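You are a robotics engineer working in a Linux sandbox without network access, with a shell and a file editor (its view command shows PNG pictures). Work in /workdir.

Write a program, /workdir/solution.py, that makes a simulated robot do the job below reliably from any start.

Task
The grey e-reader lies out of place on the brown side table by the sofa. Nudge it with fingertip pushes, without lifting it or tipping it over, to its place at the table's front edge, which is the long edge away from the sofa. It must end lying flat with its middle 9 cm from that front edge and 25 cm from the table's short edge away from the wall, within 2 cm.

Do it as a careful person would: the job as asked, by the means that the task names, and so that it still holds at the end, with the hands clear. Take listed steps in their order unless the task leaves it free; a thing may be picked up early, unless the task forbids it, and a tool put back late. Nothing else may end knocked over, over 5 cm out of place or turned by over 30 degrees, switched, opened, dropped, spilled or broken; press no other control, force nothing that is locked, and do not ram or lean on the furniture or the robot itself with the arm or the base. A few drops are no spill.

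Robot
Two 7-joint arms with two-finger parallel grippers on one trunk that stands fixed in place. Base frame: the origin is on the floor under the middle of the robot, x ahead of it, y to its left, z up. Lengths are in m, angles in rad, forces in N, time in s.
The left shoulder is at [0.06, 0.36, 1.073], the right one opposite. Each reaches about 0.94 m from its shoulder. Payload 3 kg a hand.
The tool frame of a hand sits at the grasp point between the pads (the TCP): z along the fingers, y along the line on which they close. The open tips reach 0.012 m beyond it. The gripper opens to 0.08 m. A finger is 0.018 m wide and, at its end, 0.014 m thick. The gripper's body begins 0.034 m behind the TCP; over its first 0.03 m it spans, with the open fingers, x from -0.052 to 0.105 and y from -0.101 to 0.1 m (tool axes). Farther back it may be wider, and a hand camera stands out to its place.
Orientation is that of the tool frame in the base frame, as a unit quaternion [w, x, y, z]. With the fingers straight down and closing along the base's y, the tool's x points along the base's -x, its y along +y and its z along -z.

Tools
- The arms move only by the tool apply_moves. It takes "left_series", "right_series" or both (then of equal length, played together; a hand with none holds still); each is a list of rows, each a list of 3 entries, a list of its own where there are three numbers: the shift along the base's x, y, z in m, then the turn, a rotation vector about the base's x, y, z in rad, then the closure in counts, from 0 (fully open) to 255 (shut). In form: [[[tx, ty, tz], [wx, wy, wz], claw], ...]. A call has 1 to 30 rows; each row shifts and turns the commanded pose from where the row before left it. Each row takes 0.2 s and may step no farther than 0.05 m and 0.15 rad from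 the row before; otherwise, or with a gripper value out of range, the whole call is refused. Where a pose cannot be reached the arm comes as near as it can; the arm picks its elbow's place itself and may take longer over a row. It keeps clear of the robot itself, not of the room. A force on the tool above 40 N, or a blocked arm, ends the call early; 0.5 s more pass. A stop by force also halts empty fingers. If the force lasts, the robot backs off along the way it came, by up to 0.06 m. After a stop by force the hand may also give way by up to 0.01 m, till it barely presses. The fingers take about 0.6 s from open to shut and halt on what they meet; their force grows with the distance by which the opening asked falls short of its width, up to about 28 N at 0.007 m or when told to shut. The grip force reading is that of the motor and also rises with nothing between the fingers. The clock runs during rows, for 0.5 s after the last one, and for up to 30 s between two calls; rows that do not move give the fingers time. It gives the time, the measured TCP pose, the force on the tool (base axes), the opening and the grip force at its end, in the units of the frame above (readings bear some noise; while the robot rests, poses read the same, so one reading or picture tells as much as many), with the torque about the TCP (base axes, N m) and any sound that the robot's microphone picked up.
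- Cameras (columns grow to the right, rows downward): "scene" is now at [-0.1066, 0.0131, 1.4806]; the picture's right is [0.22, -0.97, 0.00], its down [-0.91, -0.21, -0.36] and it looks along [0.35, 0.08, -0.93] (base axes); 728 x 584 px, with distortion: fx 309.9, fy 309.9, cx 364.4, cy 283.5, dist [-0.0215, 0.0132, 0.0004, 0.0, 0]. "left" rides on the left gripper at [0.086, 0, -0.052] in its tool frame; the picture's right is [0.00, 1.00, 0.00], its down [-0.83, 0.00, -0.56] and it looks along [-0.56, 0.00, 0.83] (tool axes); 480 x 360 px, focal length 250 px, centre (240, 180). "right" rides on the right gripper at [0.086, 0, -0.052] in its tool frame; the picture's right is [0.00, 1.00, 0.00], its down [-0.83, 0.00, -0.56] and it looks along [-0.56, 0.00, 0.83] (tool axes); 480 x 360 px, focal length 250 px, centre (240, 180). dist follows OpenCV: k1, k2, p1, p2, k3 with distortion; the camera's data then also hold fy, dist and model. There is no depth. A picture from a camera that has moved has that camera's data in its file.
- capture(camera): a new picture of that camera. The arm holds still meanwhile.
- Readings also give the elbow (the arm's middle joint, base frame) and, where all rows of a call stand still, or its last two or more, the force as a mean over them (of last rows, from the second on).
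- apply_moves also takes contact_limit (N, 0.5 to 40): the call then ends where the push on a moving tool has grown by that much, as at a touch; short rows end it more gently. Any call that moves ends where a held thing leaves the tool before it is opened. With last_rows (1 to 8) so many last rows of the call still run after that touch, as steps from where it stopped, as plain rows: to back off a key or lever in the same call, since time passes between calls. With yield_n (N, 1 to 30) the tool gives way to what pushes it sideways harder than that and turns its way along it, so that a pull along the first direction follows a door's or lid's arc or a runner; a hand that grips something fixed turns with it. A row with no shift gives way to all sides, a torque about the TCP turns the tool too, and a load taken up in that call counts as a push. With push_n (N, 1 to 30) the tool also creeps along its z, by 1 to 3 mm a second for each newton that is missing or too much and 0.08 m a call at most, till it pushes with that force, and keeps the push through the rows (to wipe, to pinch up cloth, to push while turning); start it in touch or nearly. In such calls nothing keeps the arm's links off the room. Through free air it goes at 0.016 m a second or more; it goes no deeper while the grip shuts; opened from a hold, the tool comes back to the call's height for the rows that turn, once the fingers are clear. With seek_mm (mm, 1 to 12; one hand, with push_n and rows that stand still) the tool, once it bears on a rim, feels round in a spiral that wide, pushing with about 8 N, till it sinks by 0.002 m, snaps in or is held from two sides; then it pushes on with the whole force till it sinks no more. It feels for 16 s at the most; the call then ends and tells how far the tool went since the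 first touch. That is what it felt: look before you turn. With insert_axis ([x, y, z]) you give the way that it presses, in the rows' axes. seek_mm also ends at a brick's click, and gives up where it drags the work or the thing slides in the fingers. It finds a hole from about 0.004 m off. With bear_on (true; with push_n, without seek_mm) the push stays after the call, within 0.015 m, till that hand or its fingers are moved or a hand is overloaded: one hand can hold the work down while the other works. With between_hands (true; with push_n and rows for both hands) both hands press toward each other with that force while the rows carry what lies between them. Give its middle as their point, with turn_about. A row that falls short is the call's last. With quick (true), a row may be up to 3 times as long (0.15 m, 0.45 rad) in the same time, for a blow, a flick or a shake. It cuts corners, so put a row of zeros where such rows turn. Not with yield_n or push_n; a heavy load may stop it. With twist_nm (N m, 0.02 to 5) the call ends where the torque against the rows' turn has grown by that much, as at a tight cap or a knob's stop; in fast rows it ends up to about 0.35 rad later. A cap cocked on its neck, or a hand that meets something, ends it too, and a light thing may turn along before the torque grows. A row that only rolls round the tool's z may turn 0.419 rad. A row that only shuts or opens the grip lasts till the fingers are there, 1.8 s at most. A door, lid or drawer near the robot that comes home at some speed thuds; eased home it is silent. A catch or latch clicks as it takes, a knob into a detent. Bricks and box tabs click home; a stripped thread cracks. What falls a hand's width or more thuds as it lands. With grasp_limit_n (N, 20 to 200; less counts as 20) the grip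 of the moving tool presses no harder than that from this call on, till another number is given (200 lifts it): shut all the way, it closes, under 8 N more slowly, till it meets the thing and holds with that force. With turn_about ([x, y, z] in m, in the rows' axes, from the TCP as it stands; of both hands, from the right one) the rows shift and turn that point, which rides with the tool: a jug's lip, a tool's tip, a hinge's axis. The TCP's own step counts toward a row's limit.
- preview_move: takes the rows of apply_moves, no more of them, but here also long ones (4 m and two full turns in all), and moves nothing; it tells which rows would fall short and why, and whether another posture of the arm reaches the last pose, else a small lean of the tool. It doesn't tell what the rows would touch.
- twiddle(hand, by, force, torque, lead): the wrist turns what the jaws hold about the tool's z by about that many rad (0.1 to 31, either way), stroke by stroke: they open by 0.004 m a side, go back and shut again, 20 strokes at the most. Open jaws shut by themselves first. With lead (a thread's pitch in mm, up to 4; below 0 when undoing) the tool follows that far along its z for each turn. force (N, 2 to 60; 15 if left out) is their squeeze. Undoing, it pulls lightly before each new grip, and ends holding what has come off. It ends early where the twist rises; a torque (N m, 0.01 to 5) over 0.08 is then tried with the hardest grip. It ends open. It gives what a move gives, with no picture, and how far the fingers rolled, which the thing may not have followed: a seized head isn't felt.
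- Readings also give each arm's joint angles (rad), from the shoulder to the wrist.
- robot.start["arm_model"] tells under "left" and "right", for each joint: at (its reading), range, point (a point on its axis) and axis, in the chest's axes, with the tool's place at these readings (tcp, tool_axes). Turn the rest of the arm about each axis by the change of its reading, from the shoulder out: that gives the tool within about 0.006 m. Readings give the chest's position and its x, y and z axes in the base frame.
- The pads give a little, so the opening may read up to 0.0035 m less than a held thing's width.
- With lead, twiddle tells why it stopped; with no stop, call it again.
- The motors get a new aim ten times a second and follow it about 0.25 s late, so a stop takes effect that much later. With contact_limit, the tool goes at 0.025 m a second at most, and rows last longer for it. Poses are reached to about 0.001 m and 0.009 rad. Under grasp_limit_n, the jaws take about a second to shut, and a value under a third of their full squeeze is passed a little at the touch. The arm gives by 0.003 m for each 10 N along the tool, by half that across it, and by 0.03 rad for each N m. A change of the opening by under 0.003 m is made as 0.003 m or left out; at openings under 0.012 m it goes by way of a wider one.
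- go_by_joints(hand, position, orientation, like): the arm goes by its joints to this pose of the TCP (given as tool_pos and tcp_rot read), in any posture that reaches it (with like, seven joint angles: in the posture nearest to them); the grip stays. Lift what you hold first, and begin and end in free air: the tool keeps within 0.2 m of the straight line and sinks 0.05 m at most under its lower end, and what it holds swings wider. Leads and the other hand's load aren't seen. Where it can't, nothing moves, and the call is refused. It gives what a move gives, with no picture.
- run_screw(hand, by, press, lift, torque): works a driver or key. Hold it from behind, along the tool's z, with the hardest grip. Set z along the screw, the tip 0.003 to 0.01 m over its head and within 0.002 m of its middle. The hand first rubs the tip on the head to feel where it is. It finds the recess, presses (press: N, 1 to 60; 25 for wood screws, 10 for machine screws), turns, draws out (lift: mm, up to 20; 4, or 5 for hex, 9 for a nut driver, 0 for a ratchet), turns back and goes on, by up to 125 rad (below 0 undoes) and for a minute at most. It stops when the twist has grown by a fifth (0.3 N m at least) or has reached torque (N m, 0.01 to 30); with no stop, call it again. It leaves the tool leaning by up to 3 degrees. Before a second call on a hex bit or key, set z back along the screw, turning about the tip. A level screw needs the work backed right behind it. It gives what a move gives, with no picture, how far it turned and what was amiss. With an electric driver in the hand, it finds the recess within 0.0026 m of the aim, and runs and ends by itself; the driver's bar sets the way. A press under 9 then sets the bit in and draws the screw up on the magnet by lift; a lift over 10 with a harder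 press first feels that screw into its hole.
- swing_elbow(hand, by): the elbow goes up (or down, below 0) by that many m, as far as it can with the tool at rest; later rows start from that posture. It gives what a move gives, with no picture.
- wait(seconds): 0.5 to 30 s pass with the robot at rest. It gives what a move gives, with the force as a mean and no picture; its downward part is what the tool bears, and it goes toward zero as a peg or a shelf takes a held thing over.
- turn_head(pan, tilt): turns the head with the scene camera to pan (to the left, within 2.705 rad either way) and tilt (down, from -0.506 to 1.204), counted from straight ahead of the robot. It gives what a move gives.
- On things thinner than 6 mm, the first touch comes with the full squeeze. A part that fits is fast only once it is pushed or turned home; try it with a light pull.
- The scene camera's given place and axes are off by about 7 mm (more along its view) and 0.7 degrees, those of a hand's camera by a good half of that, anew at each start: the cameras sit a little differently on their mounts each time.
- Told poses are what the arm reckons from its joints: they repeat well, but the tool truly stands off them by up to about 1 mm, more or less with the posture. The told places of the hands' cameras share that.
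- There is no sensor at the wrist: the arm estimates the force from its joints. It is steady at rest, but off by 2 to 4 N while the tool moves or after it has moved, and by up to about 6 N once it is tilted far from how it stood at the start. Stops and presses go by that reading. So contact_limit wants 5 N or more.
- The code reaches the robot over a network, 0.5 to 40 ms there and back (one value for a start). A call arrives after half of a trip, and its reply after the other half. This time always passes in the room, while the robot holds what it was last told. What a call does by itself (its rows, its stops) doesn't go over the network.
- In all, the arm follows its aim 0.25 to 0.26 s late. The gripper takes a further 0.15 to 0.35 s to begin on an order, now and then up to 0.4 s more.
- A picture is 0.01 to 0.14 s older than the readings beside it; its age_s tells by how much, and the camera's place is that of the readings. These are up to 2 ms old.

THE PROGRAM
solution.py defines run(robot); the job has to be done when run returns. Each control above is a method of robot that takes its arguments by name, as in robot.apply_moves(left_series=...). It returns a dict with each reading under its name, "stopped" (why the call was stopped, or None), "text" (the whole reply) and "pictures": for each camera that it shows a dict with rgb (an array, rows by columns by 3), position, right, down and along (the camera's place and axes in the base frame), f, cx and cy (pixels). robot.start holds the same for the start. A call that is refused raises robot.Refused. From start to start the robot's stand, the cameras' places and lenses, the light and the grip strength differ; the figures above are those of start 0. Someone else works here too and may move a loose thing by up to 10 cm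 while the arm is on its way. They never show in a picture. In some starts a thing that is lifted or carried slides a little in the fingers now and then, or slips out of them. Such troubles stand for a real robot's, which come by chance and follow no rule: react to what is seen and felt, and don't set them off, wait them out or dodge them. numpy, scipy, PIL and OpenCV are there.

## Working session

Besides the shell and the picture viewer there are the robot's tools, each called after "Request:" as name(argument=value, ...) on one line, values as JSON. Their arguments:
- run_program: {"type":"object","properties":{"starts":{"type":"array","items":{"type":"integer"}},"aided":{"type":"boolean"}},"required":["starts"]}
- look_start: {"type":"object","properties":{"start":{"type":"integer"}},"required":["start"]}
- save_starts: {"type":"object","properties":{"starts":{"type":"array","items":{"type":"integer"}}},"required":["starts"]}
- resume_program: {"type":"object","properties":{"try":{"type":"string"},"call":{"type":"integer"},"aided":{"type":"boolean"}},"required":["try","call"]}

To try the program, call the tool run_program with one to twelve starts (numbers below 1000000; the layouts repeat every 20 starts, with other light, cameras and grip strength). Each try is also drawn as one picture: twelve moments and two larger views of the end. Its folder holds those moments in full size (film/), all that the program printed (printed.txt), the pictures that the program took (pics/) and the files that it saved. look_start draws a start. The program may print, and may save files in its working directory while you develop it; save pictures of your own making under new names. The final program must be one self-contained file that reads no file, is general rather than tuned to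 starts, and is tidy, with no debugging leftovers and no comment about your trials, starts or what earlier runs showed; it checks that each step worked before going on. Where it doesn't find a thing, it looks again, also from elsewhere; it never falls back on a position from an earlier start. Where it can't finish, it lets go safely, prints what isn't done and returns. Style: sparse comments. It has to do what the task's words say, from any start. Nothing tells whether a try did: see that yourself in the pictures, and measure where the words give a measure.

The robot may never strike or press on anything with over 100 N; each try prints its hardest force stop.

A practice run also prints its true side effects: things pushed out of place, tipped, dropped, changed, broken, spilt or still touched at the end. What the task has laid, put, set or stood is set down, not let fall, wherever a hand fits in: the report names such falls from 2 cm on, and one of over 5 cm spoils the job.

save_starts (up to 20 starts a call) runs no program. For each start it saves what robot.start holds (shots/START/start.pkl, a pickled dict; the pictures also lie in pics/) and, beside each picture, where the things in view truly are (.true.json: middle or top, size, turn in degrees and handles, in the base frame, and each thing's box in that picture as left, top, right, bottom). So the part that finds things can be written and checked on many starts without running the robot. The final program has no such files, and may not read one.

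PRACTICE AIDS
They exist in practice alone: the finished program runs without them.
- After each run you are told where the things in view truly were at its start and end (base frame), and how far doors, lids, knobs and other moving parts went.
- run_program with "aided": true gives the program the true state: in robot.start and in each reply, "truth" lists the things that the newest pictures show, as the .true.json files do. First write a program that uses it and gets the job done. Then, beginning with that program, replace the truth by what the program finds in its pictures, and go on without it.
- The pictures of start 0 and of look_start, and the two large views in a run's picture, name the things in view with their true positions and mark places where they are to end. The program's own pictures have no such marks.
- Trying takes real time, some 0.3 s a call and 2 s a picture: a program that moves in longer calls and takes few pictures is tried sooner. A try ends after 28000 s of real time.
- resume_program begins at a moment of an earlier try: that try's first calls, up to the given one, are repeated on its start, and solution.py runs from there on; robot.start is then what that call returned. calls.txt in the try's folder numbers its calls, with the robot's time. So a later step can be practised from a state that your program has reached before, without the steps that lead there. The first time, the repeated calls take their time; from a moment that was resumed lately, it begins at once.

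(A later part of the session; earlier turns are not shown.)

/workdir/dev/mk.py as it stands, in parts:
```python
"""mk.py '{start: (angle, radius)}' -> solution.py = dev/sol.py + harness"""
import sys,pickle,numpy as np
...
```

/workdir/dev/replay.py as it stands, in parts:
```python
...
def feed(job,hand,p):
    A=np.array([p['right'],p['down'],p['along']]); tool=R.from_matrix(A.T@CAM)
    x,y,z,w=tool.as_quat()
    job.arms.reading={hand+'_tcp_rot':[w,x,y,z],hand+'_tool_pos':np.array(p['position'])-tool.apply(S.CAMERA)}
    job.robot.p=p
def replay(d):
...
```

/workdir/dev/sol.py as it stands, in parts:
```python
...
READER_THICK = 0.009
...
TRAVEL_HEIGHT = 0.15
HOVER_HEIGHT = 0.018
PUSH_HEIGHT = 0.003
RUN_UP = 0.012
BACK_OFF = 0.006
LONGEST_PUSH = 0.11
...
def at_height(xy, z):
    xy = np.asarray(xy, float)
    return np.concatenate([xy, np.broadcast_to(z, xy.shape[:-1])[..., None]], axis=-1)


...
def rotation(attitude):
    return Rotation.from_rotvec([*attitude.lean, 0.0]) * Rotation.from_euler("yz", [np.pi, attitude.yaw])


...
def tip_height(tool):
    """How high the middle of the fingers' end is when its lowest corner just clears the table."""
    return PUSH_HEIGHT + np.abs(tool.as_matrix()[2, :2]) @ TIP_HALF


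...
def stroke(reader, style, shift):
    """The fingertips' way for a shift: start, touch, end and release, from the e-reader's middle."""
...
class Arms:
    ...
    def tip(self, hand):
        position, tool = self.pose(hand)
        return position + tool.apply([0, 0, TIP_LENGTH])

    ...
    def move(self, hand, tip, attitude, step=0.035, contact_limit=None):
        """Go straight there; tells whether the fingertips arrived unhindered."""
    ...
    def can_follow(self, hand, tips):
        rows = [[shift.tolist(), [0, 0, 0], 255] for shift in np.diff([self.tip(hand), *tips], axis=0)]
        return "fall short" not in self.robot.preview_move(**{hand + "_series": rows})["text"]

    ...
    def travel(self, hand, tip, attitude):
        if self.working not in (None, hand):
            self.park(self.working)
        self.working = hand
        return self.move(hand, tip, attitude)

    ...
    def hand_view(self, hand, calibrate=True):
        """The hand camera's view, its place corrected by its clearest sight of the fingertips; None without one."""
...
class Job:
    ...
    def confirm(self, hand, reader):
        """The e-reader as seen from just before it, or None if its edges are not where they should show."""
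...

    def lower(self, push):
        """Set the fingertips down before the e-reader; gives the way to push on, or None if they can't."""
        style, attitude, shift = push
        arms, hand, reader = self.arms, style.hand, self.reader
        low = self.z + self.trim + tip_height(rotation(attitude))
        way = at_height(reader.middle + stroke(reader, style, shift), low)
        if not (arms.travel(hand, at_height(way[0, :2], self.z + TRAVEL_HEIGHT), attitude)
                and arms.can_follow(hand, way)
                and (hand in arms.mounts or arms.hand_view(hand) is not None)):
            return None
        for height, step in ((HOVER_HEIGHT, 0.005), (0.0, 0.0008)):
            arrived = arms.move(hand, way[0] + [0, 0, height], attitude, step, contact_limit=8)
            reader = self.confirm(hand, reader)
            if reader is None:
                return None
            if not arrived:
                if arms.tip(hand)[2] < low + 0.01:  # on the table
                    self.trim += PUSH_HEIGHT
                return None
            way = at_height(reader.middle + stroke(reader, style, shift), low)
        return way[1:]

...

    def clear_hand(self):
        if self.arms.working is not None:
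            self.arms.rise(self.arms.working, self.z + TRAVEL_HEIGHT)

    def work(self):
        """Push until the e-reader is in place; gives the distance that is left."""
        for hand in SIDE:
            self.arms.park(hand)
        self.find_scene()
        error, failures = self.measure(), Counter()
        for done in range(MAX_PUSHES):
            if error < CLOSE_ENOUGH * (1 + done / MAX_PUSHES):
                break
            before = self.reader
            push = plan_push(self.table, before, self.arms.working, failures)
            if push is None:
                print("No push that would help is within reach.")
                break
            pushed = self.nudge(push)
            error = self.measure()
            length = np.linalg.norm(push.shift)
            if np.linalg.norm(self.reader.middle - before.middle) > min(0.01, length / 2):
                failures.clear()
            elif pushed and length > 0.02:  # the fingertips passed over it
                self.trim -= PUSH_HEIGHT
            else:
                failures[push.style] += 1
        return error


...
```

Request:
run_program(starts=[0,12,9,3,6,1,2,4,7,10,11,13], aided=true)

```text
start 0: the program ran to its end; ended at 153 s after 81 calls; force stops 0; side effects: none; picture: runs/012_start0/film.png
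truly, at the start (base frame, m): e-reader middle [0.58, -0.085, 0.554], turned -110.0 degrees
truly, at the end (base frame, m): e-reader middle [0.62, 0.07, 0.554], turned -107.0 degrees
SETUP -140 [0.034 0.163]
       Done: the e-reader's middle is 16.5 cm from the front edge and 3.4 cm from the short edge.
REAL from call 35
('right', 3, 3, 0) y-18 [34. 73.] [32. 73.] True, 15.0 to go [ 0.557 -0.064] -17 0.5502 0
('right', 3, 3, 0) y-17 [30. 64.] [29. 66.] True, 7.7 to go [0.587 0.002] -17 0.5502 0
('right', 3, 3, 0) y-17 [35. 69.] [35. 71.] True, 0.2 to go [0.621 0.074] -16 0.5502 0
Done: the e-reader's middle is 8.8 cm from the front edge and 25.2 cm from the short edge.

start 12: the program ran to its end; ended at 137 s after 73 calls; force stops 0; side effects: none; picture: runs/012_start12/film.png
truly, at the start (base frame, m): e-reader middle [0.651, -0.014, 0.554], turned -110.0 degrees
truly, at the end (base frame, m): e-reader middle [0.692, 0.142, 0.554], turned -109.0 degrees
SETUP -110 [0.032 0.207]
       Done: the e-reader's middle is 20.5 cm from the front edge and 3.0 cm from the short edge.
REAL from call 25
('right', 3, 3, 0) y-20 [24. 98.] [ 22. 100.] True, 14.6 to go [0.635 0.004] -20 0.55 0
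('right', 3, 3, 0) y-20 [13. 38.] [14. 40.] True, 10.3 to go [0.65  0.044] -20 0.55 0
('left', 3, 3, 0) y-20 [37. 97.] [44. 96.] True, 0.4 to go [0.693 0.14 ] -19 0.55 0
Done: the e-reader's middle is 8.9 cm from the front edge and 25.3 cm from the short edge.

start 9: the program ran to its end; ended at 187 s after 93 calls; force stops 0; side effects: none; picture: runs/012_start9/film.png
truly, at the start (base frame, m): e-reader middle [0.651, -0.014, 0.554], turned -110.0 degrees
truly, at the end (base frame, m): e-reader middle [0.691, 0.136, 0.554], turned -114.0 degrees
SETUP -60 [0.086 0.267]
       Done: the e-reader's middle is 26.6 cm from the front edge and 8.5 cm from the short edge.
REAL from call 33
('right', 3, 3, 0) y-23 [  3. 108.] [  6. 111.] True, 13.1 to go [0.705 0.012] -24 0.5497 0
('right', 3, 3, 10) y-24 [ 0. 76.] [ 3. 77.] True, 5.6 to go [0.709 0.088] -24 0.5497 0
('left', 3, 3, 10) y-24 [ 1. 76.] [ 7. 72.] True, 3.3 to go [0.715 0.161] -24 0.5497 0
('left', 1, 1, 0) y-24 [-23. -24.] [-23. -26.] True, 0.2 to go [0.693 0.135] -25 0.5497 0
Done: the e-reader's middle is 9.2 cm from the front edge and 24.9 cm from the short edge.

start 3: the program ran to its end; ended at 150 s after 82 calls; force stops 0; side effects: none; picture: runs/012_start3/film.png
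truly, at the start (base frame, m): e-reader middle [0.615, -0.049, 0.554], turned -110.0 degrees
truly, at the end (base frame, m): e-reader middle [0.655, 0.105, 0.554], turned -110.0 degrees
SETUP -135 [0.02 0.17]
       Done: the e-reader's middle is 17.1 cm from the front edge and 2.0 cm from the short edge.
REAL from call 36
('right', 3, 3, 0) y-20 [43. 91.] [45. 91.] True, 14.3 to go [ 0.595 -0.024] -20 0.5493 0
('right', 3, 3, 0) y-20 [44. 90.] [48. 91.] True, 4.0 to go [0.642 0.068] -20 0.5493 0
('right', 3, 3, 0) y-20 [14. 37.] [14. 39.] True, 0.1 to go [0.656 0.107] -20 0.5493 0
Done: the e-reader's middle is 8.9 cm from the front edge and 25.1 cm from the short edge.

start 6: the program ran to its end; ended at 183 s after 98 calls; force stops 0; side effects: none; picture: runs/012_start6/film.png
truly, at the start (base frame, m): e-reader middle [0.615, 0.021, 0.554], turned -110.0 degrees
truly, at the end (base frame, m): e-reader middle [0.657, 0.177, 0.554], turned -109.0 degrees
SETUP -160 [0.026 0.13 ]
       Done: the e-reader's middle is 12.7 cm from the front edge and 2.9 cm from the short edge.
REAL from call 38
('right', 3, 3, 0) y-20 [ 37. 104.] [ 35. 105.] True, 12.6 to go [0.562 0.094] -20 0.5505 0
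('right', 2, 1, 0) y70 [ 57. -20.] [ 59. -22.] True, 11.0 to go [0.621 0.072] -19 0.5505 0
('right', 3, 3, 0) y-19 [3. 9.] [ 4. 11.] True, 9.8 to go [0.624 0.083] -19 0.5505 0
('left', 3, 3, 0) y-19 [33. 93.] [33. 95.] True, 0.3 to go [0.658 0.179] -18 0.5505 0
Done: the e-reader's middle is 8.9 cm from the front edge and 25.2 cm from the short edge.

start 1: the program ran to its end; ended at 175 s after 89 calls; force stops 0; side effects: none; picture: runs/012_start1/film.png
truly, at the start (base frame, m): e-reader middle [0.651, -0.014, 0.554], turned -110.0 degrees
truly, at the end (base frame, m): e-reader middle [0.69, 0.141, 0.554], turned -111.0 degrees
ZERR -0.005
('right', 3, 3, 0) y-20 [25. 97.] [ 82. -21.] False, 17.8 to go [ 0.731 -0.034] -21 0.5504 -0.005
   !! 23 right stopped in row 24 (right hand): the force on the tool changed by as much as was asked; the commanded pose now lies on the row's line, as far along as the tool got [ 0.7316 -0.1133  0.5651] [-1.0, -0.5, 1.4]
('right', 3, 3, 10) y-21 [-3. 76.] [1. 0.] False, 17.9 to go [ 0.732 -0.034] -21 0.5504 -0.002
('right', 3, 3, 0) y-21 [-1. 54.] [ 1. 55.] True, 12.8 to go [0.733 0.021] -21 0.5504 -0.002
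('left', 3, 1, 20) y-201 [  8. 104.] [ 10. 104.] True, 5.5 to go [0.743 0.125] -21 0.5504 -0.002
('left', 1, 1, 10) y-21 [-53. -55.] [-50. -57.] True, 7.2 to go [0.693 0.068] -21 0.5504 -0.002
('left', 1, 1, 0) y-21 [-20. -24.] [-18. -29.] True, 10.0 to go [0.675 0.039] -21 0.5504 -0.002
('left', 3, 3, 0) y-21 [14. 99.] [ 11. 103.] True, 0.3 to go [0.686 0.142] -21 0.5504 -0.002
Done: the e-reader's middle is 8.7 cm from the front edge and 25.0 cm from the short edge.

start 2: the program ran to its end; ended at 156 s after 84 calls; force stops 0; side effects: none; picture: runs/012_start2/film.png
truly, at the start (base frame, m): e-reader middle [0.615, 0.021, 0.554], turned -110.0 degrees
truly, at the end (base frame, m): e-reader middle [0.66, 0.176, 0.554], turned -110.0 degrees
ZERR -0.008
('left', 3, 3, 0) y-20 [25. 97.] [-43.  47.] False, 13.4 to go [0.572 0.07 ] -20 0.5497 -0.008
   !! 24 left stopped in row 21 (left hand): the force on the tool changed by as much as was asked; the commanded pose now lies on the row's line, as far along as the tool got [0.5308 0.0044 0.5624] [-1.3, -2.5, 0.6]
('left', 3, 3, 0) y-20 [20. 25.] [1. 0.] False, 13.4 to go [0.573 0.07 ] -20 0.5497 -0.005
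   !! 33 left stopped in row 22 (left hand): the force on the tool changed by as much as was asked; the commanded pose now lies on the row's line, as far along as the tool got [0.4824 0.0732 0.5624] [-1.6, -0.3, 1.3]
('left', 2, 1, 0) y70 [54.  1.] [0. 0.] False, 13.4 to go [0.573 0.07 ] -20 0.5497 -0.002
   !! 45 left stopped in row 3 (left hand): the force on the tool changed by as much as was asked; the commanded pose now lies on the row's line, as far along as the tool got [0.4993 0.0652 0.5623] [-0.7, 0.2, 1.0]
('left', 2, 3, 0) y-110 [54.  1.] [12. -1.] False, 12.7 to go [0.586 0.069] -20 0.5497 -0.002
   !! 56 left stopped in row 3 (left hand): the force on the tool changed by as much as was asked; the commanded pose now lies on the row's line, as far along as the tool got [0.5507 0.009  0.5623] [-2.0, -0.6, 2.4]
('left', 3, 3, 0) y-20 [23. 34.] [0. 0.] False, 12.7 to go [0.586 0.069] -20 0.5497 -0.002
('left', 3, 3, 10) y-20 [23. 34.] [25. 35.] True, 8.4 to go [0.611 0.105] -20 0.5497 -0.002
('left', 3, 3, 0) y-20 [45. 70.] [50. 73.] True, 0.6 to go [0.661 0.177] -21 0.5497 -0.002
Done: the e-reader's middle is 9.2 cm from the front edge and 25.6 cm from the short edge.

start 4: the program ran to its end; ended at 98 s after 55 calls; force stops 0; side effects: none; picture: runs/012_start4/film.png
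truly, at the start (base frame, m): e-reader middle [0.58, -0.085, 0.554], turned -110.0 degrees
truly, at the end (base frame, m): e-reader middle [0.621, 0.071, 0.554], turned -112.0 degrees
ZERR 0.004
('right', 3, 3, 0) y-20 [25. 97.] [ 79. -11.] False, 16.8 to go [ 0.66  -0.097] -20 0.5503 0.004
('right', 3, 3, 0) y-20 [ 4. 41.] [ 2. 43.] True, 12.7 to go [ 0.662 -0.053] -20 0.5503 0.004
('right', 0, 2, 10) y-20 [-66.  24.] [-66.  27.] True, 9.8 to go [ 0.596 -0.026] -22 0.5503 0.004
('right', 3, 3, 0) y-22 [27. 94.] [27. 96.] True, 0.2 to go [0.623 0.07 ] -22 0.5503 0.004
Done: the e-reader's middle is 8.9 cm from the front edge and 25.2 cm from the short edge.

start 7: the program ran to its end; ended at 109 s after 60 calls; force stops 0; side effects: none; picture: runs/012_start7/film.png
truly, at the start (base frame, m): e-reader middle [0.615, -0.049, 0.554], turned -110.0 degrees
truly, at the end (base frame, m): e-reader middle [0.653, 0.098, 0.554], turned -117.0 degrees
ZERR 0.008
('right', 3, 3, 0) y-20 [25. 97.] [-0.  0.] True, 16.0 to go [ 0.613 -0.052] -20 0.5509 0.008
('right', 3, 3, 0) y-20 [25. 97.] [25. 82.] True, 7.4 to go [0.639 0.031] -25 0.5509 0.005
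('right', 3, 3, 0) y-25 [17. 72.] [15. 56.] True, 1.6 to go [0.653 0.086] -27 0.5509 0.005
('right', 3, 3, 0) y-27 [ 2. 16.] [-2.  9.] True, 0.7 to go [0.652 0.096] -27 0.5509 0.005
Done: the e-reader's middle is 9.2 cm from the front edge and 24.3 cm from the short edge.

start 10: the program ran to its end; ended at 100 s after 55 calls; force stops 0; side effects: none; picture: runs/012_start10/film.png
truly, at the start (base frame, m): e-reader middle [0.615, 0.021, 0.554], turned -110.0 degrees
truly, at the end (base frame, m): e-reader middle [0.655, 0.176, 0.554], turned -110.0 degrees
ZERR 0.0055
('left', 3, 3, 0) y-20 [25. 97.] [-39.  78.] False, 11.0 to go [0.575 0.1  ] -20 0.5505 0.0055
('left', 2, 1, 0) y70 [ 47. -17.] [ 48. -18.] True, 9.8 to go [0.623 0.081] -20 0.5505 0.0055
('left', 3, 3, 0) y-20 [32. 93.] [2. 6.] True, 9.2 to go [0.625 0.087] -20 0.5505 0.0055
('left', 3, 3, 0) y-20 [30. 87.] [30. 89.] True, 0.2 to go [0.655 0.176] -21 0.5505 0.0024999999999999996
Done: the e-reader's middle is 8.8 cm from the front edge and 25.2 cm from the short edge.

start 11: the program ran to its end; ended at 150 s after 82 calls; force stops 0; side effects: none; picture: runs/012_start11/film.png
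truly, at the start (base frame, m): e-reader middle [0.615, -0.049, 0.554], turned -110.0 degrees
truly, at the end (base frame, m): e-reader middle [0.656, 0.106, 0.554], turned -111.0 degrees
SETUP -85 [0.048 0.247]
       Done: the e-reader's middle is 24.9 cm from the front edge and 4.5 cm from the short edge.
REAL from call 36
('right', 3, 3, 0) y-20 [13. 91.] [13. 94.] True, 16.5 to go [ 0.637 -0.056] -21 0.5495 0
('right', 3, 3, 0) y-21 [10. 82.] [ 9. 82.] True, 8.1 to go [0.646 0.026] -21 0.5495 0
('right', 3, 3, 0) y-21 [11. 80.] [11. 83.] True, 0.2 to go [0.658 0.109] -21 0.5495 0
Done: the e-reader's middle is 8.9 cm from the front edge and 25.2 cm from the short edge.

start 13: the program ran to its end; ended at 125 s after 70 calls; force stops 0; side effects: none; picture: runs/012_start13/film.png
truly, at the start (base frame, m): e-reader middle [0.615, 0.021, 0.554], turned -110.0 degrees; cushion middle [0.917, -0.447, 0.542]
truly, at the end (base frame, m): e-reader middle [0.657, 0.175, 0.554], turned -110.0 degrees
SETUP 115 [0.146 0.076]
       Done: the e-reader's middle is 7.5 cm from the front edge and 14.5 cm from the short edge.
REAL from call 36
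('left', 2, 1, 0) y70 [ 47. -17.] [ 50. -17.] True, 8.8 to go [0.618 0.096] -20 0.5503 0
('left', 3, 3, 0) y-20 [35. 81.] [34. 81.] True, 0.2 to go [0.652 0.177] -20 0.5503 0
Done: the e-reader's middle is 9.0 cm from the front edge and 25.2 cm from the short edge.
```

```bash
cd /workdir && python3 - <<'E'
s=open('dev/sol.py').read()
def rep(a,b):
    global s
    assert s.count(a)==1,(s.count(a),a)
    s=s.replace(a,b)
i=s.index("    def lower("); j=s.index("    def clear_hand")
s=s[:i]+'''    def feel_way(self, push, tip, step=0.005, contact_limit=12):
        """A move that ends at a touch. A touch down on the table raises the later pushes."""
        hand = push.style.hand
        arrived = self.arms.move(hand, tip, push.attitude, step, contact_limit)
        if not arrived and self.arms.tip(hand)[2] < self.z + READER_THICK - 0.001:
            self.trim += TRIM_STEP
        return arrived

    def lower(self, push):
        """Set the fingertips down before the e-reader; gives the way to push on, or None if they can't."""
        style, attitude, shift = push
        arms, hand, reader = self.arms, style.hand, self.reader
        low = self.z + self.trim + tip_height(rotation(attitude))
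        way = at_height(reader.middle + stroke(reader, style, shift), low)
        if not (arms.travel(hand, at_height(way[0, :2], self.z + TRAVEL_HEIGHT), attitude)
                and arms.can_follow(hand, way)
                and (hand in arms.mounts or arms.hand_view(hand) is not None)):
            return None
        for height, step in ((HOVER_HEIGHT, 0.005), (0.0, 0.0008)):
            arrived = self.feel_way(push, way[0] + [0, 0, height], step, contact_limit=8)
            reader = self.confirm(hand, reader) if arrived else None
            if reader is None:
                return None
            way = at_height(reader.middle + stroke(reader, style, shift), low)
        return way[1:]

    def nudge(self, push):
        """Make one push and raise the hand; tells whether the fingertips went all the way."""
        way, pushed = self.lower(push), False
        if way is not None:
            touch, end, release = way
            pushed = self.feel_way(push, touch) and self.feel_way(push, end)
            self.feel_way(push, self.arms.tip(push.style.hand) + release - end + [0, 0, 0.001])
        self.clear_hand()
        return pushed

'''+s[j:]
rep("self.trim -= PUSH_HEIGHT","self.trim -= TRIM_STEP")
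rep("PUSH_HEIGHT = 0.003\n","PUSH_HEIGHT = 0.003\nTRIM_STEP = 0.0025\n")
open('dev/sol.py','w').write(s)
E
cp dev/sol.py solution.py; python3 -m pyflakes solution.py 2>/dev/null; awk 'length>120' solution.py; sed -n 1,60p solution.py; echo ...; sed -n '/^class Arms/,$p' solution.py
```

```text
"""Nudge the e-reader to its place on the side table with pushes of the shut fingertips."""
from collections import Counter, namedtuple
from itertools import product

import cv2
import numpy as np
from scipy.optimize import least_squares
from scipy.sparse import csr_matrix
from scipy.sparse.csgraph import dijkstra
from scipy.spatial import cKDTree
from scipy.spatial.transform import Rotation

PLACE = np.array([0.25, 0.09])  # from the short edge away from the wall, from the front edge
TOLERANCE = 0.02
CLOSE_ENOUGH = 0.006
MAX_PUSHES = 16

READER_HALF = np.array([0.0625, 0.05])
READER_THICK = 0.009

# The hand, in the tool frame.
TIP_LENGTH = 0.012
TIP_HALF = np.array([0.009, 0.014])
TIP_EDGE = np.array([0.0075, 0.0, 0.0105])  # the end of the shut fingers that the camera sees
BODY = np.array([[x, side * y, -0.034] for x, y in ((-0.052, 0.015), (-0.022, 0.1), (0.022, 0.1), (0.105, 0.03))
                 for side in (-1, 1)])
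CAMERA = np.array([0.086, 0.0, -0.052])

# The arms.
SIDE = {"left": 1, "right": -1}
SHOULDER = {hand: np.array([0.06, 0.36 * side, 1.073]) for hand, side in SIDE.items()}
ARM_LENGTH = 0.719  # shoulder to wrist
WRIST_OFFSET = 0.088
WRIST_TO_TIP = 0.219
ROLL_SPAN = np.radians(145)

# Heights of the fingertips over the table, and the sizes of a push.
SURVEY_HEIGHT = 0.36
TRAVEL_HEIGHT = 0.15
HOVER_HEIGHT = 0.018
PUSH_HEIGHT = 0.003
TRIM_STEP = 0.0025
RUN_UP = 0.012
BACK_OFF = 0.006
LONGEST_PUSH = 0.11
SLIP = 0.4  # of the finger along the edge, for each metre that the e-reader goes sideways

# A level rectangle: middle (x, y), direction of its first axis, half sizes, height of its top.
Box = namedtuple("Box", "middle angle half z")
# The tool's attitude: fingers down, turned by yaw, then tipped by a level rotation vector.
Attitude = namedtuple("Attitude", "yaw lean")
# A way to push: the arm, the direction of the push and the tool's turn from it in quarter turns, its lean in degrees.
Style = namedtuple("Style", "hand side turn lean")
Push = namedtuple("Push", "style attitude shift")
# How a hand's camera sits: the fingertips' match, pixel and half width, and its offset in the tool frame.
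Mount = namedtuple("Mount", "score pixel half offset")


class Trouble(Exception):
    pass
...
class Arms:
    """Moves the shut fingertips and takes pictures. One hand works at a time while the other is parked."""

    def __init__(self, robot):
        self.robot = robot
        self.reading = robot.start
        self.working = None
        self.mounts = {}

    def pose(self, hand):
        w, x, y, z = self.reading[hand + "_tcp_rot"]
        return np.array(self.reading[hand + "_tool_pos"]), Rotation.from_quat([x, y, z, w])

    def tip(self, hand):
        position, tool = self.pose(hand)
        return position + tool.apply([0, 0, TIP_LENGTH])

    def attitude(self, hand):
        position, tool = self.pose(hand)
        w, x, y, z = np.roll((tool * rotation(UPRIGHT).inv()).as_quat(), 1)
        yaw = wrist_yaw(hand, position, 2 * np.arctan2(z, w))[0]
        return Attitude(yaw, (tool * rotation(Attitude(yaw, np.zeros(2))).inv()).as_rotvec()[:2])

    def move(self, hand, tip, attitude, step=0.035, contact_limit=None):
        """Go straight there; tells whether the fingertips arrived unhindered."""
        position, tool = self.pose(hand)
        now = self.attitude(hand)
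        shift = tip - rotation(attitude).apply([0, 0, TIP_LENGTH]) - position
        turn = np.hypot(attitude.yaw - now.yaw, np.linalg.norm(attitude.lean - now.lean))
        count = int(max(np.linalg.norm(shift) / step, turn / 0.13)) + 1
        rows = []
        for part in np.arange(1, count + 1) / count:
            onward = rotation(Attitude(*(a + part * (b - a) for a, b in zip(now, attitude))))
            rows.append([(shift / count).tolist(), (onward * tool.inv()).as_rotvec().tolist(), 255])
            tool = onward
        guard = {"contact_limit": contact_limit} if contact_limit else {}
        for first in range(0, count, 30):
            self.reading = self.robot.apply_moves(**{hand + "_series": rows[first:first + 30]}, **guard)
            if self.reading["stopped"]:
                return False
        return np.linalg.norm(self.tip(hand) - tip) < 0.006

    def can_follow(self, hand, tips):
        rows = [[shift.tolist(), [0, 0, 0], 255] for shift in np.diff([self.tip(hand), *tips], axis=0)]
        return "fall short" not in self.robot.preview_move(**{hand + "_series": rows})["text"]

    def rise(self, hand, z):
        tip = self.tip(hand)
        if tip[2] < z - 0.01:
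            self.move(hand, at_height(tip[:2], z), self.attitude(hand))
        if self.tip(hand)[2] < z - 0.03:
            raise Trouble(f"the {hand} hand could not be raised")

    def park(self, hand):
        spot = SHOULDER[hand] + [0.36, 0.02 * SIDE[hand], -0.16]
        self.rise(hand, spot[2] - 0.08)
        if not any(self.move(hand, spot, UPRIGHT) for _ in range(2)):
            raise Trouble(f"the {hand} hand could not be drawn back")

    def travel(self, hand, tip, attitude):
        if self.working not in (None, hand):
            self.park(self.working)
        self.working = hand
        return self.move(hand, tip, attitude)

    def head_view(self):
        return View(self.robot.capture(camera="scene")["pictures"]["scene"])

    def hand_view(self, hand, calibrate=True):
        """The hand camera's view, its place corrected by its clearest sight of the fingertips; None without one."""
        view = View(self.robot.capture(camera=hand)["pictures"][hand])
        position, tool = self.pose(hand)
        if calibrate:
            score, pixel, half = view.find_fingertips()
            if score > (self.mounts[hand].score if hand in self.mounts else 0.7):
                distance = view.focal[0] * (TIP_HALF[1] + self.reading[hand + "_finger_gap"] / 2) / half
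                seen = view.position + distance * np.append((pixel - view.centre) / view.focal, 1) @ view.axes
                self.mounts[hand] = Mount(score, pixel, half, TIP_EDGE - tool.inv().apply(seen - position))
        mount = self.mounts.get(hand)
        if mount is None:
            return None
        view.position += tool.apply(mount.offset)
        view.hide_fingers(mount.pixel, mount.half)
        return view


class Job:
    def __init__(self, robot):
        self.robot = robot
        self.arms = Arms(robot)
        self.reader = None
        self.table = None
        self.z = None  # of the table's top
        self.trim = 0.0  # of the pushing height

    def spot_reader(self):
        """Find the e-reader roughly with the head camera."""
        for pan, tilt in ((0.0, 1.0), (0.4, 0.9), (-0.4, 0.9), (0.0, 0.7), (0.9, 1.0), (-0.9, 1.0)):
            self.robot.turn_head(pan=pan, tilt=tilt)
            reader = find_reader(self.arms.head_view(), 0.6 * axes(pan)[0], 0.5, np.arange(0.35, 0.8, 0.07), "z")
            if reader is not None:
                return reader
        raise Trouble("the e-reader was not found")

    def views(self, spots, height, attitude):
        """Views with the camera over each spot in turn, by whichever hands reach there."""
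        tool = rotation(attitude)
        for spot in spots:
            tip = at_height(spot - tool.apply(CAMERA - [0, 0, TIP_LENGTH])[:2], self.z + height)
            reach = {hand: spare_reach(hand, tip, tool) for hand in SIDE}
            for hand in sorted(SIDE, key=lambda hand: (hand != self.arms.working, -reach[hand])):
                if reach[hand] > 0.005 and self.arms.travel(hand, tip, attitude):
                    view = self.arms.hand_view(hand)
                    if view is not None:
                        yield view

    def survey(self, spots, free=None):
        """Measure the e-reader and the table's edges in one picture from above."""
        for view in self.views(spots, SURVEY_HEIGHT, LOOKING_DOWN):
            heights = self.z + READER_THICK + np.array([0.0, -0.04, 0.04] if free else [0.0])
            reader = find_reader(view, self.reader.middle, 0.35, heights, free)
            table = None if reader is None else find_table(view, reader)
            if table is not None:
                self.reader, self.table, self.z = reader, table, reader.z - READER_THICK
                return True
        return False

    def gauge_height(self):
        """The table's height, from how large the e-reader looks from near by."""
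        spots = self.reader.middle + [[-0.095, 0.0], [-0.12, 0.04], [-0.12, -0.04], [-0.17, 0.0]]
        for view in self.views(spots, TRAVEL_HEIGHT, UPRIGHT):
            reader = find_reader(view, self.reader.middle, 0.25, [self.reader.z], "z")
            if reader is not None and abs(reader.z - self.reader.z) < 0.025:
                self.reader, self.z = reader, reader.z - READER_THICK
                return True
        return False

    def find_scene(self):
        for _ in range(3):
            self.reader = self.spot_reader()
            self.z = self.reader.z - READER_THICK
            spots = self.reader.middle + [[-0.08, 0.01], [-0.13, 0.0], [-0.05, 0.06], [-0.05, -0.06]]
            if self.survey(spots, "z") and self.gauge_height():
                return
            for hand in SIDE:
                self.arms.park(hand)
        raise Trouble("the e-reader and the table could not be measured")

    def measure(self):
        """How far the e-reader is from its place."""
        for _ in range(2):
            if self.survey(self.table.point([[0.09, 0.09], [0.06, 0.06], [0.06, 0.17], [0.17, 0.06], [0.15, 0.15]])):
                return np.linalg.norm(self.table.coordinates(self.reader.middle) - PLACE)
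            self.arms.park(self.arms.working)
            self.find_scene()
        raise Trouble("the e-reader and the table's edges could not be seen together")

    def confirm(self, hand, reader):
        """The e-reader as seen from just before it, or None if its edges are not where they should show."""
        view = self.arms.hand_view(hand, calibrate=False)
        seen, found = fit_box(view, view.grey, reader, READER_THICK, (0.015, 0.008, 0.008))
        rims = [side_points(seen, side, [-0.004, 0.004]) for side in range(4)]
        showing = [np.isfinite(view.sample(view.grey, rim, seen.z)) & (self.table.margin(rim) > 0.005) for rim in rims]
        unmoved = np.linalg.norm(seen.middle - reader.middle) < 0.01 and abs(seen.angle - reader.angle) < 0.1
        return seen if unmoved and found.mean() > 0.45 * np.all(showing, axis=-1).mean() else None

    def feel_way(self, push, tip, step=0.005, contact_limit=12):
        """A move that ends at a touch. A touch down on the table raises the later pushes."""
        hand = push.style.hand
        arrived = self.arms.move(hand, tip, push.attitude, step, contact_limit)
        if not arrived and self.arms.tip(hand)[2] < self.z + READER_THICK - 0.001:
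            self.trim += TRIM_STEP
        return arrived

    def lower(self, push):
        """Set the fingertips down before the e-reader; gives the way to push on, or None if they can't."""
        style, attitude, shift = push
        arms, hand, reader = self.arms, style.hand, self.reader
        low = self.z + self.trim + tip_height(rotation(attitude))
        way = at_height(reader.middle + stroke(reader, style, shift), low)
        if not (arms.travel(hand, at_height(way[0, :2], self.z + TRAVEL_HEIGHT), attitude)
                and arms.can_follow(hand, way)
                and (hand in arms.mounts or arms.hand_view(hand) is not None)):
            return None
        for height, step in ((HOVER_HEIGHT, 0.005), (0.0, 0.0008)):
            arrived = self.feel_way(push, way[0] + [0, 0, height], step, contact_limit=8)
            reader = self.confirm(hand, reader) if arrived else None
            if reader is None:
                return None
            way = at_height(reader.middle + stroke(reader, style, shift), low)
        return way[1:]

    def nudge(self, push):
        """Make one push and raise the hand; tells whether the fingertips went all the way."""
        way, pushed = self.lower(push), False
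        if way is not None:
            touch, end, release = way
            pushed = self.feel_way(push, touch) and self.feel_way(push, end)
            self.feel_way(push, self.arms.tip(push.style.hand) + release - end + [0, 0, 0.001])
        self.clear_hand()
        return pushed

    def clear_hand(self):
        if self.arms.working is not None:
            self.arms.rise(self.arms.working, self.z + TRAVEL_HEIGHT)

    def work(self):
        """Push until the e-reader is in place; gives the distance that is left."""
        for hand in SIDE:
            self.arms.park(hand)
        self.find_scene()
        error, failures = self.measure(), Counter()
        for done in range(MAX_PUSHES):
            if error < CLOSE_ENOUGH * (1 + done / MAX_PUSHES):
                break
            before = self.reader
            push = plan_push(self.table, before, self.arms.working, failures)
            if push is None:
                print("No push that would help is within reach.")
                break
            pushed = self.nudge(push)
            error = self.measure()
            length = np.linalg.norm(push.shift)
            if np.linalg.norm(self.reader.middle - before.middle) > min(0.01, length / 2):
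                failures.clear()
            elif pushed and length > 0.02:  # the fingertips passed over it
                self.trim -= TRIM_STEP
            else:
                failures[push.style] += 1
        return error


def run(robot):
    job = Job(robot)
    try:
        error = job.work()
    except (Trouble, robot.Refused) as trouble:
        print(f"Not done: the e-reader is not known to be in its place, as {trouble}.")
        try:
            job.clear_hand()
        except (Trouble, robot.Refused) as trouble:
            print(f"The hand is not clear of the table: {trouble}.")
        return
    from_short, from_front = 100 * job.table.coordinates(job.reader.middle)
    print(f"{'Done' if error < TOLERANCE else 'Not done'}: the e-reader's middle is {from_front:.1f} cm "
          f"from the front edge and {from_short:.1f} cm from the short edge.")
```

Request:
run_program(starts=[20,21,22,23,24,25,26,27,28,29,30,32])

```text
start 20: the program ran to its end; ended at 78 s after 43 calls; force stops 0; side effects: none; picture: runs/013_start20/film.png
truly, at the start (base frame, m): e-reader middle [0.58, -0.085, 0.554], turned -110.0 degrees
truly, at the end (base frame, m): e-reader middle [0.619, 0.07, 0.554], turned -112.0 degrees
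Done: the e-reader's middle is 8.7 cm from the front edge and 24.9 cm from the short edge.

start 21: the program ran to its end; ended at 68 s after 37 calls; force stops 0; side effects: none; picture: runs/013_start21/film.png
truly, at the start (base frame, m): e-reader middle [0.651, -0.014, 0.554], turned -110.0 degrees; cushion middle [0.952, -0.482, 0.542]
truly, at the end (base frame, m): e-reader middle [0.694, 0.14, 0.554], turned -111.0 degrees
Done: the e-reader's middle is 9.2 cm from the front edge and 25.3 cm from the short edge.

start 22: the program ran to its end; ended at 62 s after 36 calls; force stops 0; side effects: none; picture: runs/013_start22/film.png
truly, at the start (base frame, m): e-reader middle [0.615, 0.021, 0.554], turned -110.0 degrees
truly, at the end (base frame, m): e-reader middle [0.655, 0.176, 0.554], turned -109.0 degrees
Done: the e-reader's middle is 8.8 cm from the front edge and 25.1 cm from the short edge.

start 23: the program ran to its end; ended at 63 s after 36 calls; force stops 0; side effects: none; picture: runs/013_start23/film.png
truly, at the start (base frame, m): e-reader middle [0.615, -0.049, 0.554], turned -110.0 degrees
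truly, at the end (base frame, m): e-reader middle [0.656, 0.106, 0.554], turned -109.0 degrees
Done: the e-reader's middle is 8.8 cm from the front edge and 25.2 cm from the short edge.

start 24: the program ran to its end; ended at 102 s after 55 calls; force stops 0; side effects: none; picture: runs/013_start24/film.png
truly, at the start (base frame, m): e-reader middle [0.58, -0.085, 0.554], turned -110.0 degrees
truly, at the end (base frame, m): e-reader middle [0.62, 0.072, 0.554], turned -112.0 degrees
Done: the e-reader's middle is 8.8 cm from the front edge and 25.3 cm from the short edge.

start 25: the program ran to its end; ended at 69 s after 38 calls; force stops 0; side effects: none; picture: runs/013_start25/film.png
truly, at the start (base frame, m): e-reader middle [0.651, -0.014, 0.554], turned -110.0 degrees
truly, at the end (base frame, m): e-reader middle [0.691, 0.14, 0.554], turned -109.0 degrees
Done: the e-reader's middle is 8.9 cm from the front edge and 25.1 cm from the short edge.

start 26: the program ran to its end; ended at 61 s after 35 calls; force stops 0; side effects: none; picture: runs/013_start26/film.png
truly, at the start (base frame, m): e-reader middle [0.615, 0.021, 0.554], turned -110.0 degrees; cushion middle [0.917, -0.447, 0.542]
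truly, at the end (base frame, m): e-reader middle [0.657, 0.176, 0.554], turned -108.0 degrees
Done: the e-reader's middle is 8.9 cm from the front edge and 25.2 cm from the short edge.

start 27: the program ran to its end; ended at 63 s after 35 calls; force stops 0; side effects: none; picture: runs/013_start27/film.png
truly, at the start (base frame, m): e-reader middle [0.615, -0.049, 0.554], turned -110.0 degrees
truly, at the end (base frame, m): e-reader middle [0.657, 0.107, 0.554], turned -110.0 degrees
Done: the e-reader's middle is 8.9 cm from the front edge and 25.3 cm from the short edge.

start 28: the program ran to its end; ended at 63 s after 36 calls; force stops 0; side effects: none; picture: runs/013_start28/film.png
truly, at the start (base frame, m): e-reader middle [0.58, -0.085, 0.554], turned -110.0 degrees
truly, at the end (base frame, m): e-reader middle [0.62, 0.071, 0.554], turned -110.0 degrees
Done: the e-reader's middle is 8.8 cm from the front edge and 25.1 cm from the short edge.

start 29: the program ran to its end; ended at 58 s after 33 calls; force stops 0; side effects: none; picture: runs/013_start29/film.png
truly, at the start (base frame, m): e-reader middle [0.651, -0.014, 0.554], turned -110.0 degrees
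truly, at the end (base frame, m): e-reader middle [0.693, 0.139, 0.554], turned -109.0 degrees
Done: the e-reader's middle is 9.2 cm from the front edge and 25.2 cm from the short edge.

start 30: the program ran to its end; ended at 65 s after 36 calls; force stops 0; side effects: none; picture: runs/013_start30/film.png
truly, at the start (base frame, m): e-reader middle [0.615, 0.021, 0.554], turned -110.0 degrees
truly, at the end (base frame, m): e-reader middle [0.655, 0.177, 0.554], turned -110.0 degrees
Done: the e-reader's middle is 8.8 cm from the front edge and 25.3 cm from the short edge.

start 32: the program ran to its end; ended at 70 s after 37 calls; force stops 0; side effects: none; picture: runs/013_start32/film.png
truly, at the start (base frame, m): e-reader middle [0.651, -0.014, 0.554], turned -110.0 degrees
truly, at the end (base frame, m): e-reader middle [0.692, 0.142, 0.554], turned -111.0 degrees
Done: the e-reader's middle is 8.9 cm from the front edge and 25.3 cm from the short edge.
```

Request:
run_program(starts=[101,245,389,512,766,1034,2587,4921,8160,13372,57745,90218])

```text
start 101: the program ran to its end; ended at 121 s after 59 calls; force stops 0; side effects: none; picture: runs/014_start101/film.png
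truly, at the start (base frame, m): e-reader middle [0.651, -0.014, 0.554], turned -110.0 degrees
truly, at the end (base frame, m): e-reader middle [0.69, 0.142, 0.554], turned -110.0 degrees
Done: the e-reader's middle is 8.6 cm from the front edge and 25.2 cm from the short edge.

start 245: the program ran to its end; ended at 69 s after 38 calls; force stops 0; side effects: none; picture: runs/014_start245/film.png
truly, at the start (base frame, m): e-reader middle [0.651, -0.014, 0.554], turned -110.0 degrees
truly, at the end (base frame, m): e-reader middle [0.692, 0.142, 0.554], turned -110.0 degrees
Done: the e-reader's middle is 8.9 cm from the front edge and 25.2 cm from the short edge.

start 389: the program ran to its end; ended at 66 s after 36 calls; force stops 0; side effects: none; picture: runs/014_start389/film.png
truly, at the start (base frame, m): e-reader middle [0.651, -0.014, 0.554], turned -110.0 degrees
truly, at the end (base frame, m): e-reader middle [0.691, 0.143, 0.554], turned -110.0 degrees
Done: the e-reader's middle is 8.6 cm from the front edge and 25.3 cm from the short edge.

start 512: the program ran to its end; ended at 69 s after 38 calls; force stops 0; side effects: none; picture: runs/014_start512/film.png
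truly, at the start (base frame, m): e-reader middle [0.651, -0.014, 0.554], turned -110.0 degrees
truly, at the end (base frame, m): e-reader middle [0.694, 0.14, 0.554], turned -111.0 degrees
Done: the e-reader's middle is 9.1 cm from the front edge and 25.2 cm from the short edge.

start 766: the program ran to its end; ended at 66 s after 36 calls; force stops 0; side effects: none; picture: runs/014_start766/film.png
truly, at the start (base frame, m): e-reader middle [0.615, 0.021, 0.554], turned -110.0 degrees
truly, at the end (base frame, m): e-reader middle [0.654, 0.175, 0.554], turned -109.0 degrees
Done: the e-reader's middle is 8.8 cm from the front edge and 25.1 cm from the short edge.

start 1034: the program ran to its end; ended at 64 s after 36 calls; force stops 0; side effects: none; picture: runs/014_start1034/film.png
truly, at the start (base frame, m): e-reader middle [0.615, -0.049, 0.554], turned -110.0 degrees; cushion middle [0.917, -0.518, 0.542]
truly, at the end (base frame, m): e-reader middle [0.657, 0.105, 0.554], turned -110.0 degrees
Done: the e-reader's middle is 9.0 cm from the front edge and 25.3 cm from the short edge.

start 2587: the program ran to its end; ended at 63 s after 35 calls; force stops 0; side effects: none; picture: runs/014_start2587/film.png
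truly, at the start (base frame, m): e-reader middle [0.615, -0.049, 0.554], turned -110.0 degrees
truly, at the end (base frame, m): e-reader middle [0.654, 0.105, 0.554], turned -109.0 degrees
Done: the e-reader's middle is 8.8 cm from the front edge and 25.1 cm from the short edge.

start 4921: the program ran to its end; ended at 69 s after 38 calls; force stops 0; side effects: none; picture: runs/014_start4921/film.png
truly, at the start (base frame, m): e-reader middle [0.651, -0.014, 0.554], turned -110.0 degrees
truly, at the end (base frame, m): e-reader middle [0.69, 0.141, 0.554], turned -109.0 degrees
Done: the e-reader's middle is 8.8 cm from the front edge and 25.1 cm from the short edge.

start 8160: the program ran to its end; ended at 64 s after 36 calls; force stops 0; side effects: none; picture: runs/014_start8160/film.png
truly, at the start (base frame, m): e-reader middle [0.58, -0.085, 0.554], turned -110.0 degrees
truly, at the end (base frame, m): e-reader middle [0.622, 0.069, 0.554], turned -110.0 degrees
Done: the e-reader's middle is 9.1 cm from the front edge and 25.1 cm from the short edge.

start 13372: the program ran to its end; ended at 74 s after 39 calls; force stops 0; side effects: none; picture: runs/014_start13372/film.png
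truly, at the start (base frame, m): e-reader middle [0.651, -0.014, 0.554], turned -110.0 degrees
truly, at the end (base frame, m): e-reader middle [0.693, 0.141, 0.554], turned -110.0 degrees
Done: the e-reader's middle is 9.0 cm from the front edge and 25.3 cm from the short edge.

start 57745: the program ran to its end; ended at 65 s after 36 calls; force stops 0; side effects: none; picture: runs/014_start57745/film.png
truly, at the start (base frame, m): e-reader middle [0.651, -0.014, 0.554], turned -110.0 degrees
truly, at the end (base frame, m): e-reader middle [0.689, 0.141, 0.554], turned -109.0 degrees
Done: the e-reader's middle is 8.6 cm from the front edge and 25.0 cm from the short edge.

start 90218: the program ran to its end; ended at 64 s after 36 calls; force stops 0; side effects: none; picture: runs/014_start90218/film.png
truly, at the start (base frame, m): e-reader middle [0.615, -0.049, 0.554], turned -110.0 degrees
truly, at the end (base frame, m): e-reader middle [0.656, 0.105, 0.554], turned -110.0 degrees
Done: the e-reader's middle is 8.9 cm from the front edge and 25.1 cm from the short edge.
```

Request:
run_program(starts=[111105,203449,318812,404041,555553,620766,707079,812344,876501,930012,964225,999989])

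```text
start 111105: the program ran to its end; ended at 69 s after 38 calls; force stops 0; side effects: none; picture: runs/015_start111105/film.png
truly, at the start (base frame, m): e-reader middle [0.651, -0.014, 0.554], turned -110.0 degrees
truly, at the end (base frame, m): e-reader middle [0.693, 0.14, 0.554], turned -112.0 degrees
Done: the e-reader's middle is 9.0 cm from the front edge and 25.2 cm from the short edge.

start 203449: the program ran to its end; ended at 137 s after 69 calls; force stops 0; side effects: none; picture: runs/015_start203449/film.png
truly, at the start (base frame, m): e-reader middle [0.651, -0.014, 0.554], turned -110.0 degrees
truly, at the end (base frame, m): e-reader middle [0.691, 0.135, 0.554], turned -110.0 degrees
Done: the e-reader's middle is 9.3 cm from the front edge and 24.9 cm from the short edge.

start 318812: the program ran to its end; ended at 65 s after 36 calls; force stops 0; side effects: none; picture: runs/015_start318812/film.png
truly, at the start (base frame, m): e-reader middle [0.651, -0.014, 0.554], turned -110.0 degrees
truly, at the end (base frame, m): e-reader middle [0.691, 0.14, 0.554], turned -110.0 degrees
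Done: the e-reader's middle is 8.9 cm from the front edge and 25.2 cm from the short edge.

start 404041: the program ran to its end; ended at 71 s after 38 calls; force stops 0; side effects: none; picture: runs/015_start404041/film.png
truly, at the start (base frame, m): e-reader middle [0.651, -0.014, 0.554], turned -110.0 degrees
truly, at the end (base frame, m): e-reader middle [0.691, 0.14, 0.554], turned -110.0 degrees
Done: the e-reader's middle is 8.9 cm from the front edge and 25.2 cm from the short edge.

start 555553: the program ran to its end; ended at 114 s after 58 calls; force stops 0; side effects: none; picture: runs/015_start555553/film.png
truly, at the start (base frame, m): e-reader middle [0.615, 0.021, 0.554], turned -110.0 degrees
truly, at the end (base frame, m): e-reader middle [0.654, 0.175, 0.554], turned -109.0 degrees
Done: the e-reader's middle is 8.9 cm from the front edge and 25.0 cm from the short edge.

start 620766: the program ran to its end; ended at 63 s after 36 calls; force stops 0; side effects: none; picture: runs/015_start620766/film.png
truly, at the start (base frame, m): e-reader middle [0.615, 0.021, 0.554], turned -110.0 degrees
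truly, at the end (base frame, m): e-reader middle [0.656, 0.176, 0.554], turned -110.0 degrees
Done: the e-reader's middle is 8.9 cm from the front edge and 25.3 cm from the short edge.

start 707079: the program ran to its end; ended at 60 s after 34 calls; force stops 0; side effects: none; picture: runs/015_start707079/film.png
truly, at the start (base frame, m): e-reader middle [0.615, -0.049, 0.554], turned -110.0 degrees
truly, at the end (base frame, m): e-reader middle [0.656, 0.106, 0.554], turned -110.0 degrees
Done: the e-reader's middle is 8.8 cm from the front edge and 25.1 cm from the short edge.

start 812344: the program ran to its end; ended at 64 s after 36 calls; force stops 0; side effects: none; picture: runs/015_start812344/film.png
truly, at the start (base frame, m): e-reader middle [0.58, -0.085, 0.554], turned -110.0 degrees
truly, at the end (base frame, m): e-reader middle [0.62, 0.07, 0.554], turned -109.0 degrees
Done: the e-reader's middle is 8.8 cm from the front edge and 25.1 cm from the short edge.

start 876501: the program ran to its end; ended at 72 s after 38 calls; force stops 0; side effects: none; picture: runs/015_start876501/film.png
truly, at the start (base frame, m): e-reader middle [0.651, -0.014, 0.554], turned -110.0 degrees
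truly, at the end (base frame, m): e-reader middle [0.693, 0.142, 0.554], turned -111.0 degrees
Done: the e-reader's middle is 8.9 cm from the front edge and 25.4 cm from the short edge.

start 930012: the program ran to its end; ended at 68 s after 38 calls; force stops 0; side effects: none; picture: runs/015_start930012/film.png
truly, at the start (base frame, m): e-reader middle [0.651, -0.014, 0.554], turned -110.0 degrees
truly, at the end (base frame, m): e-reader middle [0.692, 0.142, 0.554], turned -109.0 degrees
Done: the e-reader's middle is 8.9 cm from the front edge and 25.3 cm from the short edge.

start 964225: the program ran to its end; ended at 63 s after 36 calls; force stops 0; side effects: none; picture: runs/015_start964225/film.png
truly, at the start (base frame, m): e-reader middle [0.651, -0.014, 0.554], turned -110.0 degrees
truly, at the end (base frame, m): e-reader middle [0.691, 0.14, 0.554], turned -109.0 degrees
Done: the e-reader's middle is 8.9 cm from the front edge and 25.1 cm from the short edge.

start 999989: the program ran to its end; ended at 70 s after 38 calls; force stops 0; side effects: none; picture: runs/015_start999989/film.png
truly, at the start (base frame, m): e-reader middle [0.651, -0.014, 0.554], turned -110.0 degrees
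truly, at the end (base frame, m): e-reader middle [0.691, 0.142, 0.554], turned -110.0 degrees
Done: the e-reader's middle is 8.8 cm from the front edge and 25.4 cm from the short edge.
```

```bash
cd /workdir && diff solution.py dev/sol.py && sed -i "s/job.arms.reading={/job.arms.reading={hand+'_finger_gap':0.0,/" dev/replay.py && OMP_NUM_THREADS=1 python3 dev/replay.py runs/013_start* runs/014_start* runs/015_start* > dev/replay.txt; grep -c MOVED dev/replay.txt; grep -c -E 'NONE|NOTABLE|NOFING' dev/replay.txt; python3 - <<'E'
for blk in open('/workdir/dev/replay.txt').read().split('runs/')[1:]:
    L=blk.strip().split('\n')
    seq=[('M' if 'MOVED' in l else 'l') if ' low ' in l else l.split('survey')[1].split(']')[0]+']' for l in L[1:] if ' low ' in l or 'survey' in l]
    if 'M' in seq or len(seq)!=8: print(L[0],' '.join(seq))
E
```

```text
6
0
013_start20  [ 0.578 -0.088]  [ 0.577 -0.087] M  [ 0.587 -0.144] l l  [ 0.601 -0.04 ] l l  [0.616 0.068]
013_start24  [ 0.576 -0.086]  [ 0.575 -0.087] M  [ 0.632 -0.149] l l  [ 0.65  -0.068] l l  [ 0.581 -0.031] l l  [0.616 0.069]
013_start29  [ 0.65  -0.014]  [ 0.649 -0.014] M  [0.633 0.049] l l  [0.69  0.136]
014_start101  [ 0.653 -0.015]  [ 0.652 -0.016] M  [0.734 0.016] l l  [ 0.696 -0.024] l l  [0.696 0.051] l l  [0.69  0.142]
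015_start203449  [ 0.65  -0.013]  [ 0.649 -0.013] M  [ 0.74  -0.025] l l  [0.74 0.05] l l  [0.743 0.153] l l  [0.742 0.209] l l  [0.688 0.133]
015_start555553  [0.613 0.02 ]  [0.613 0.021] M  [ 0.683 -0.028] l l  [0.694 0.057] l l  [0.687 0.166] l l  [0.652 0.174]
```

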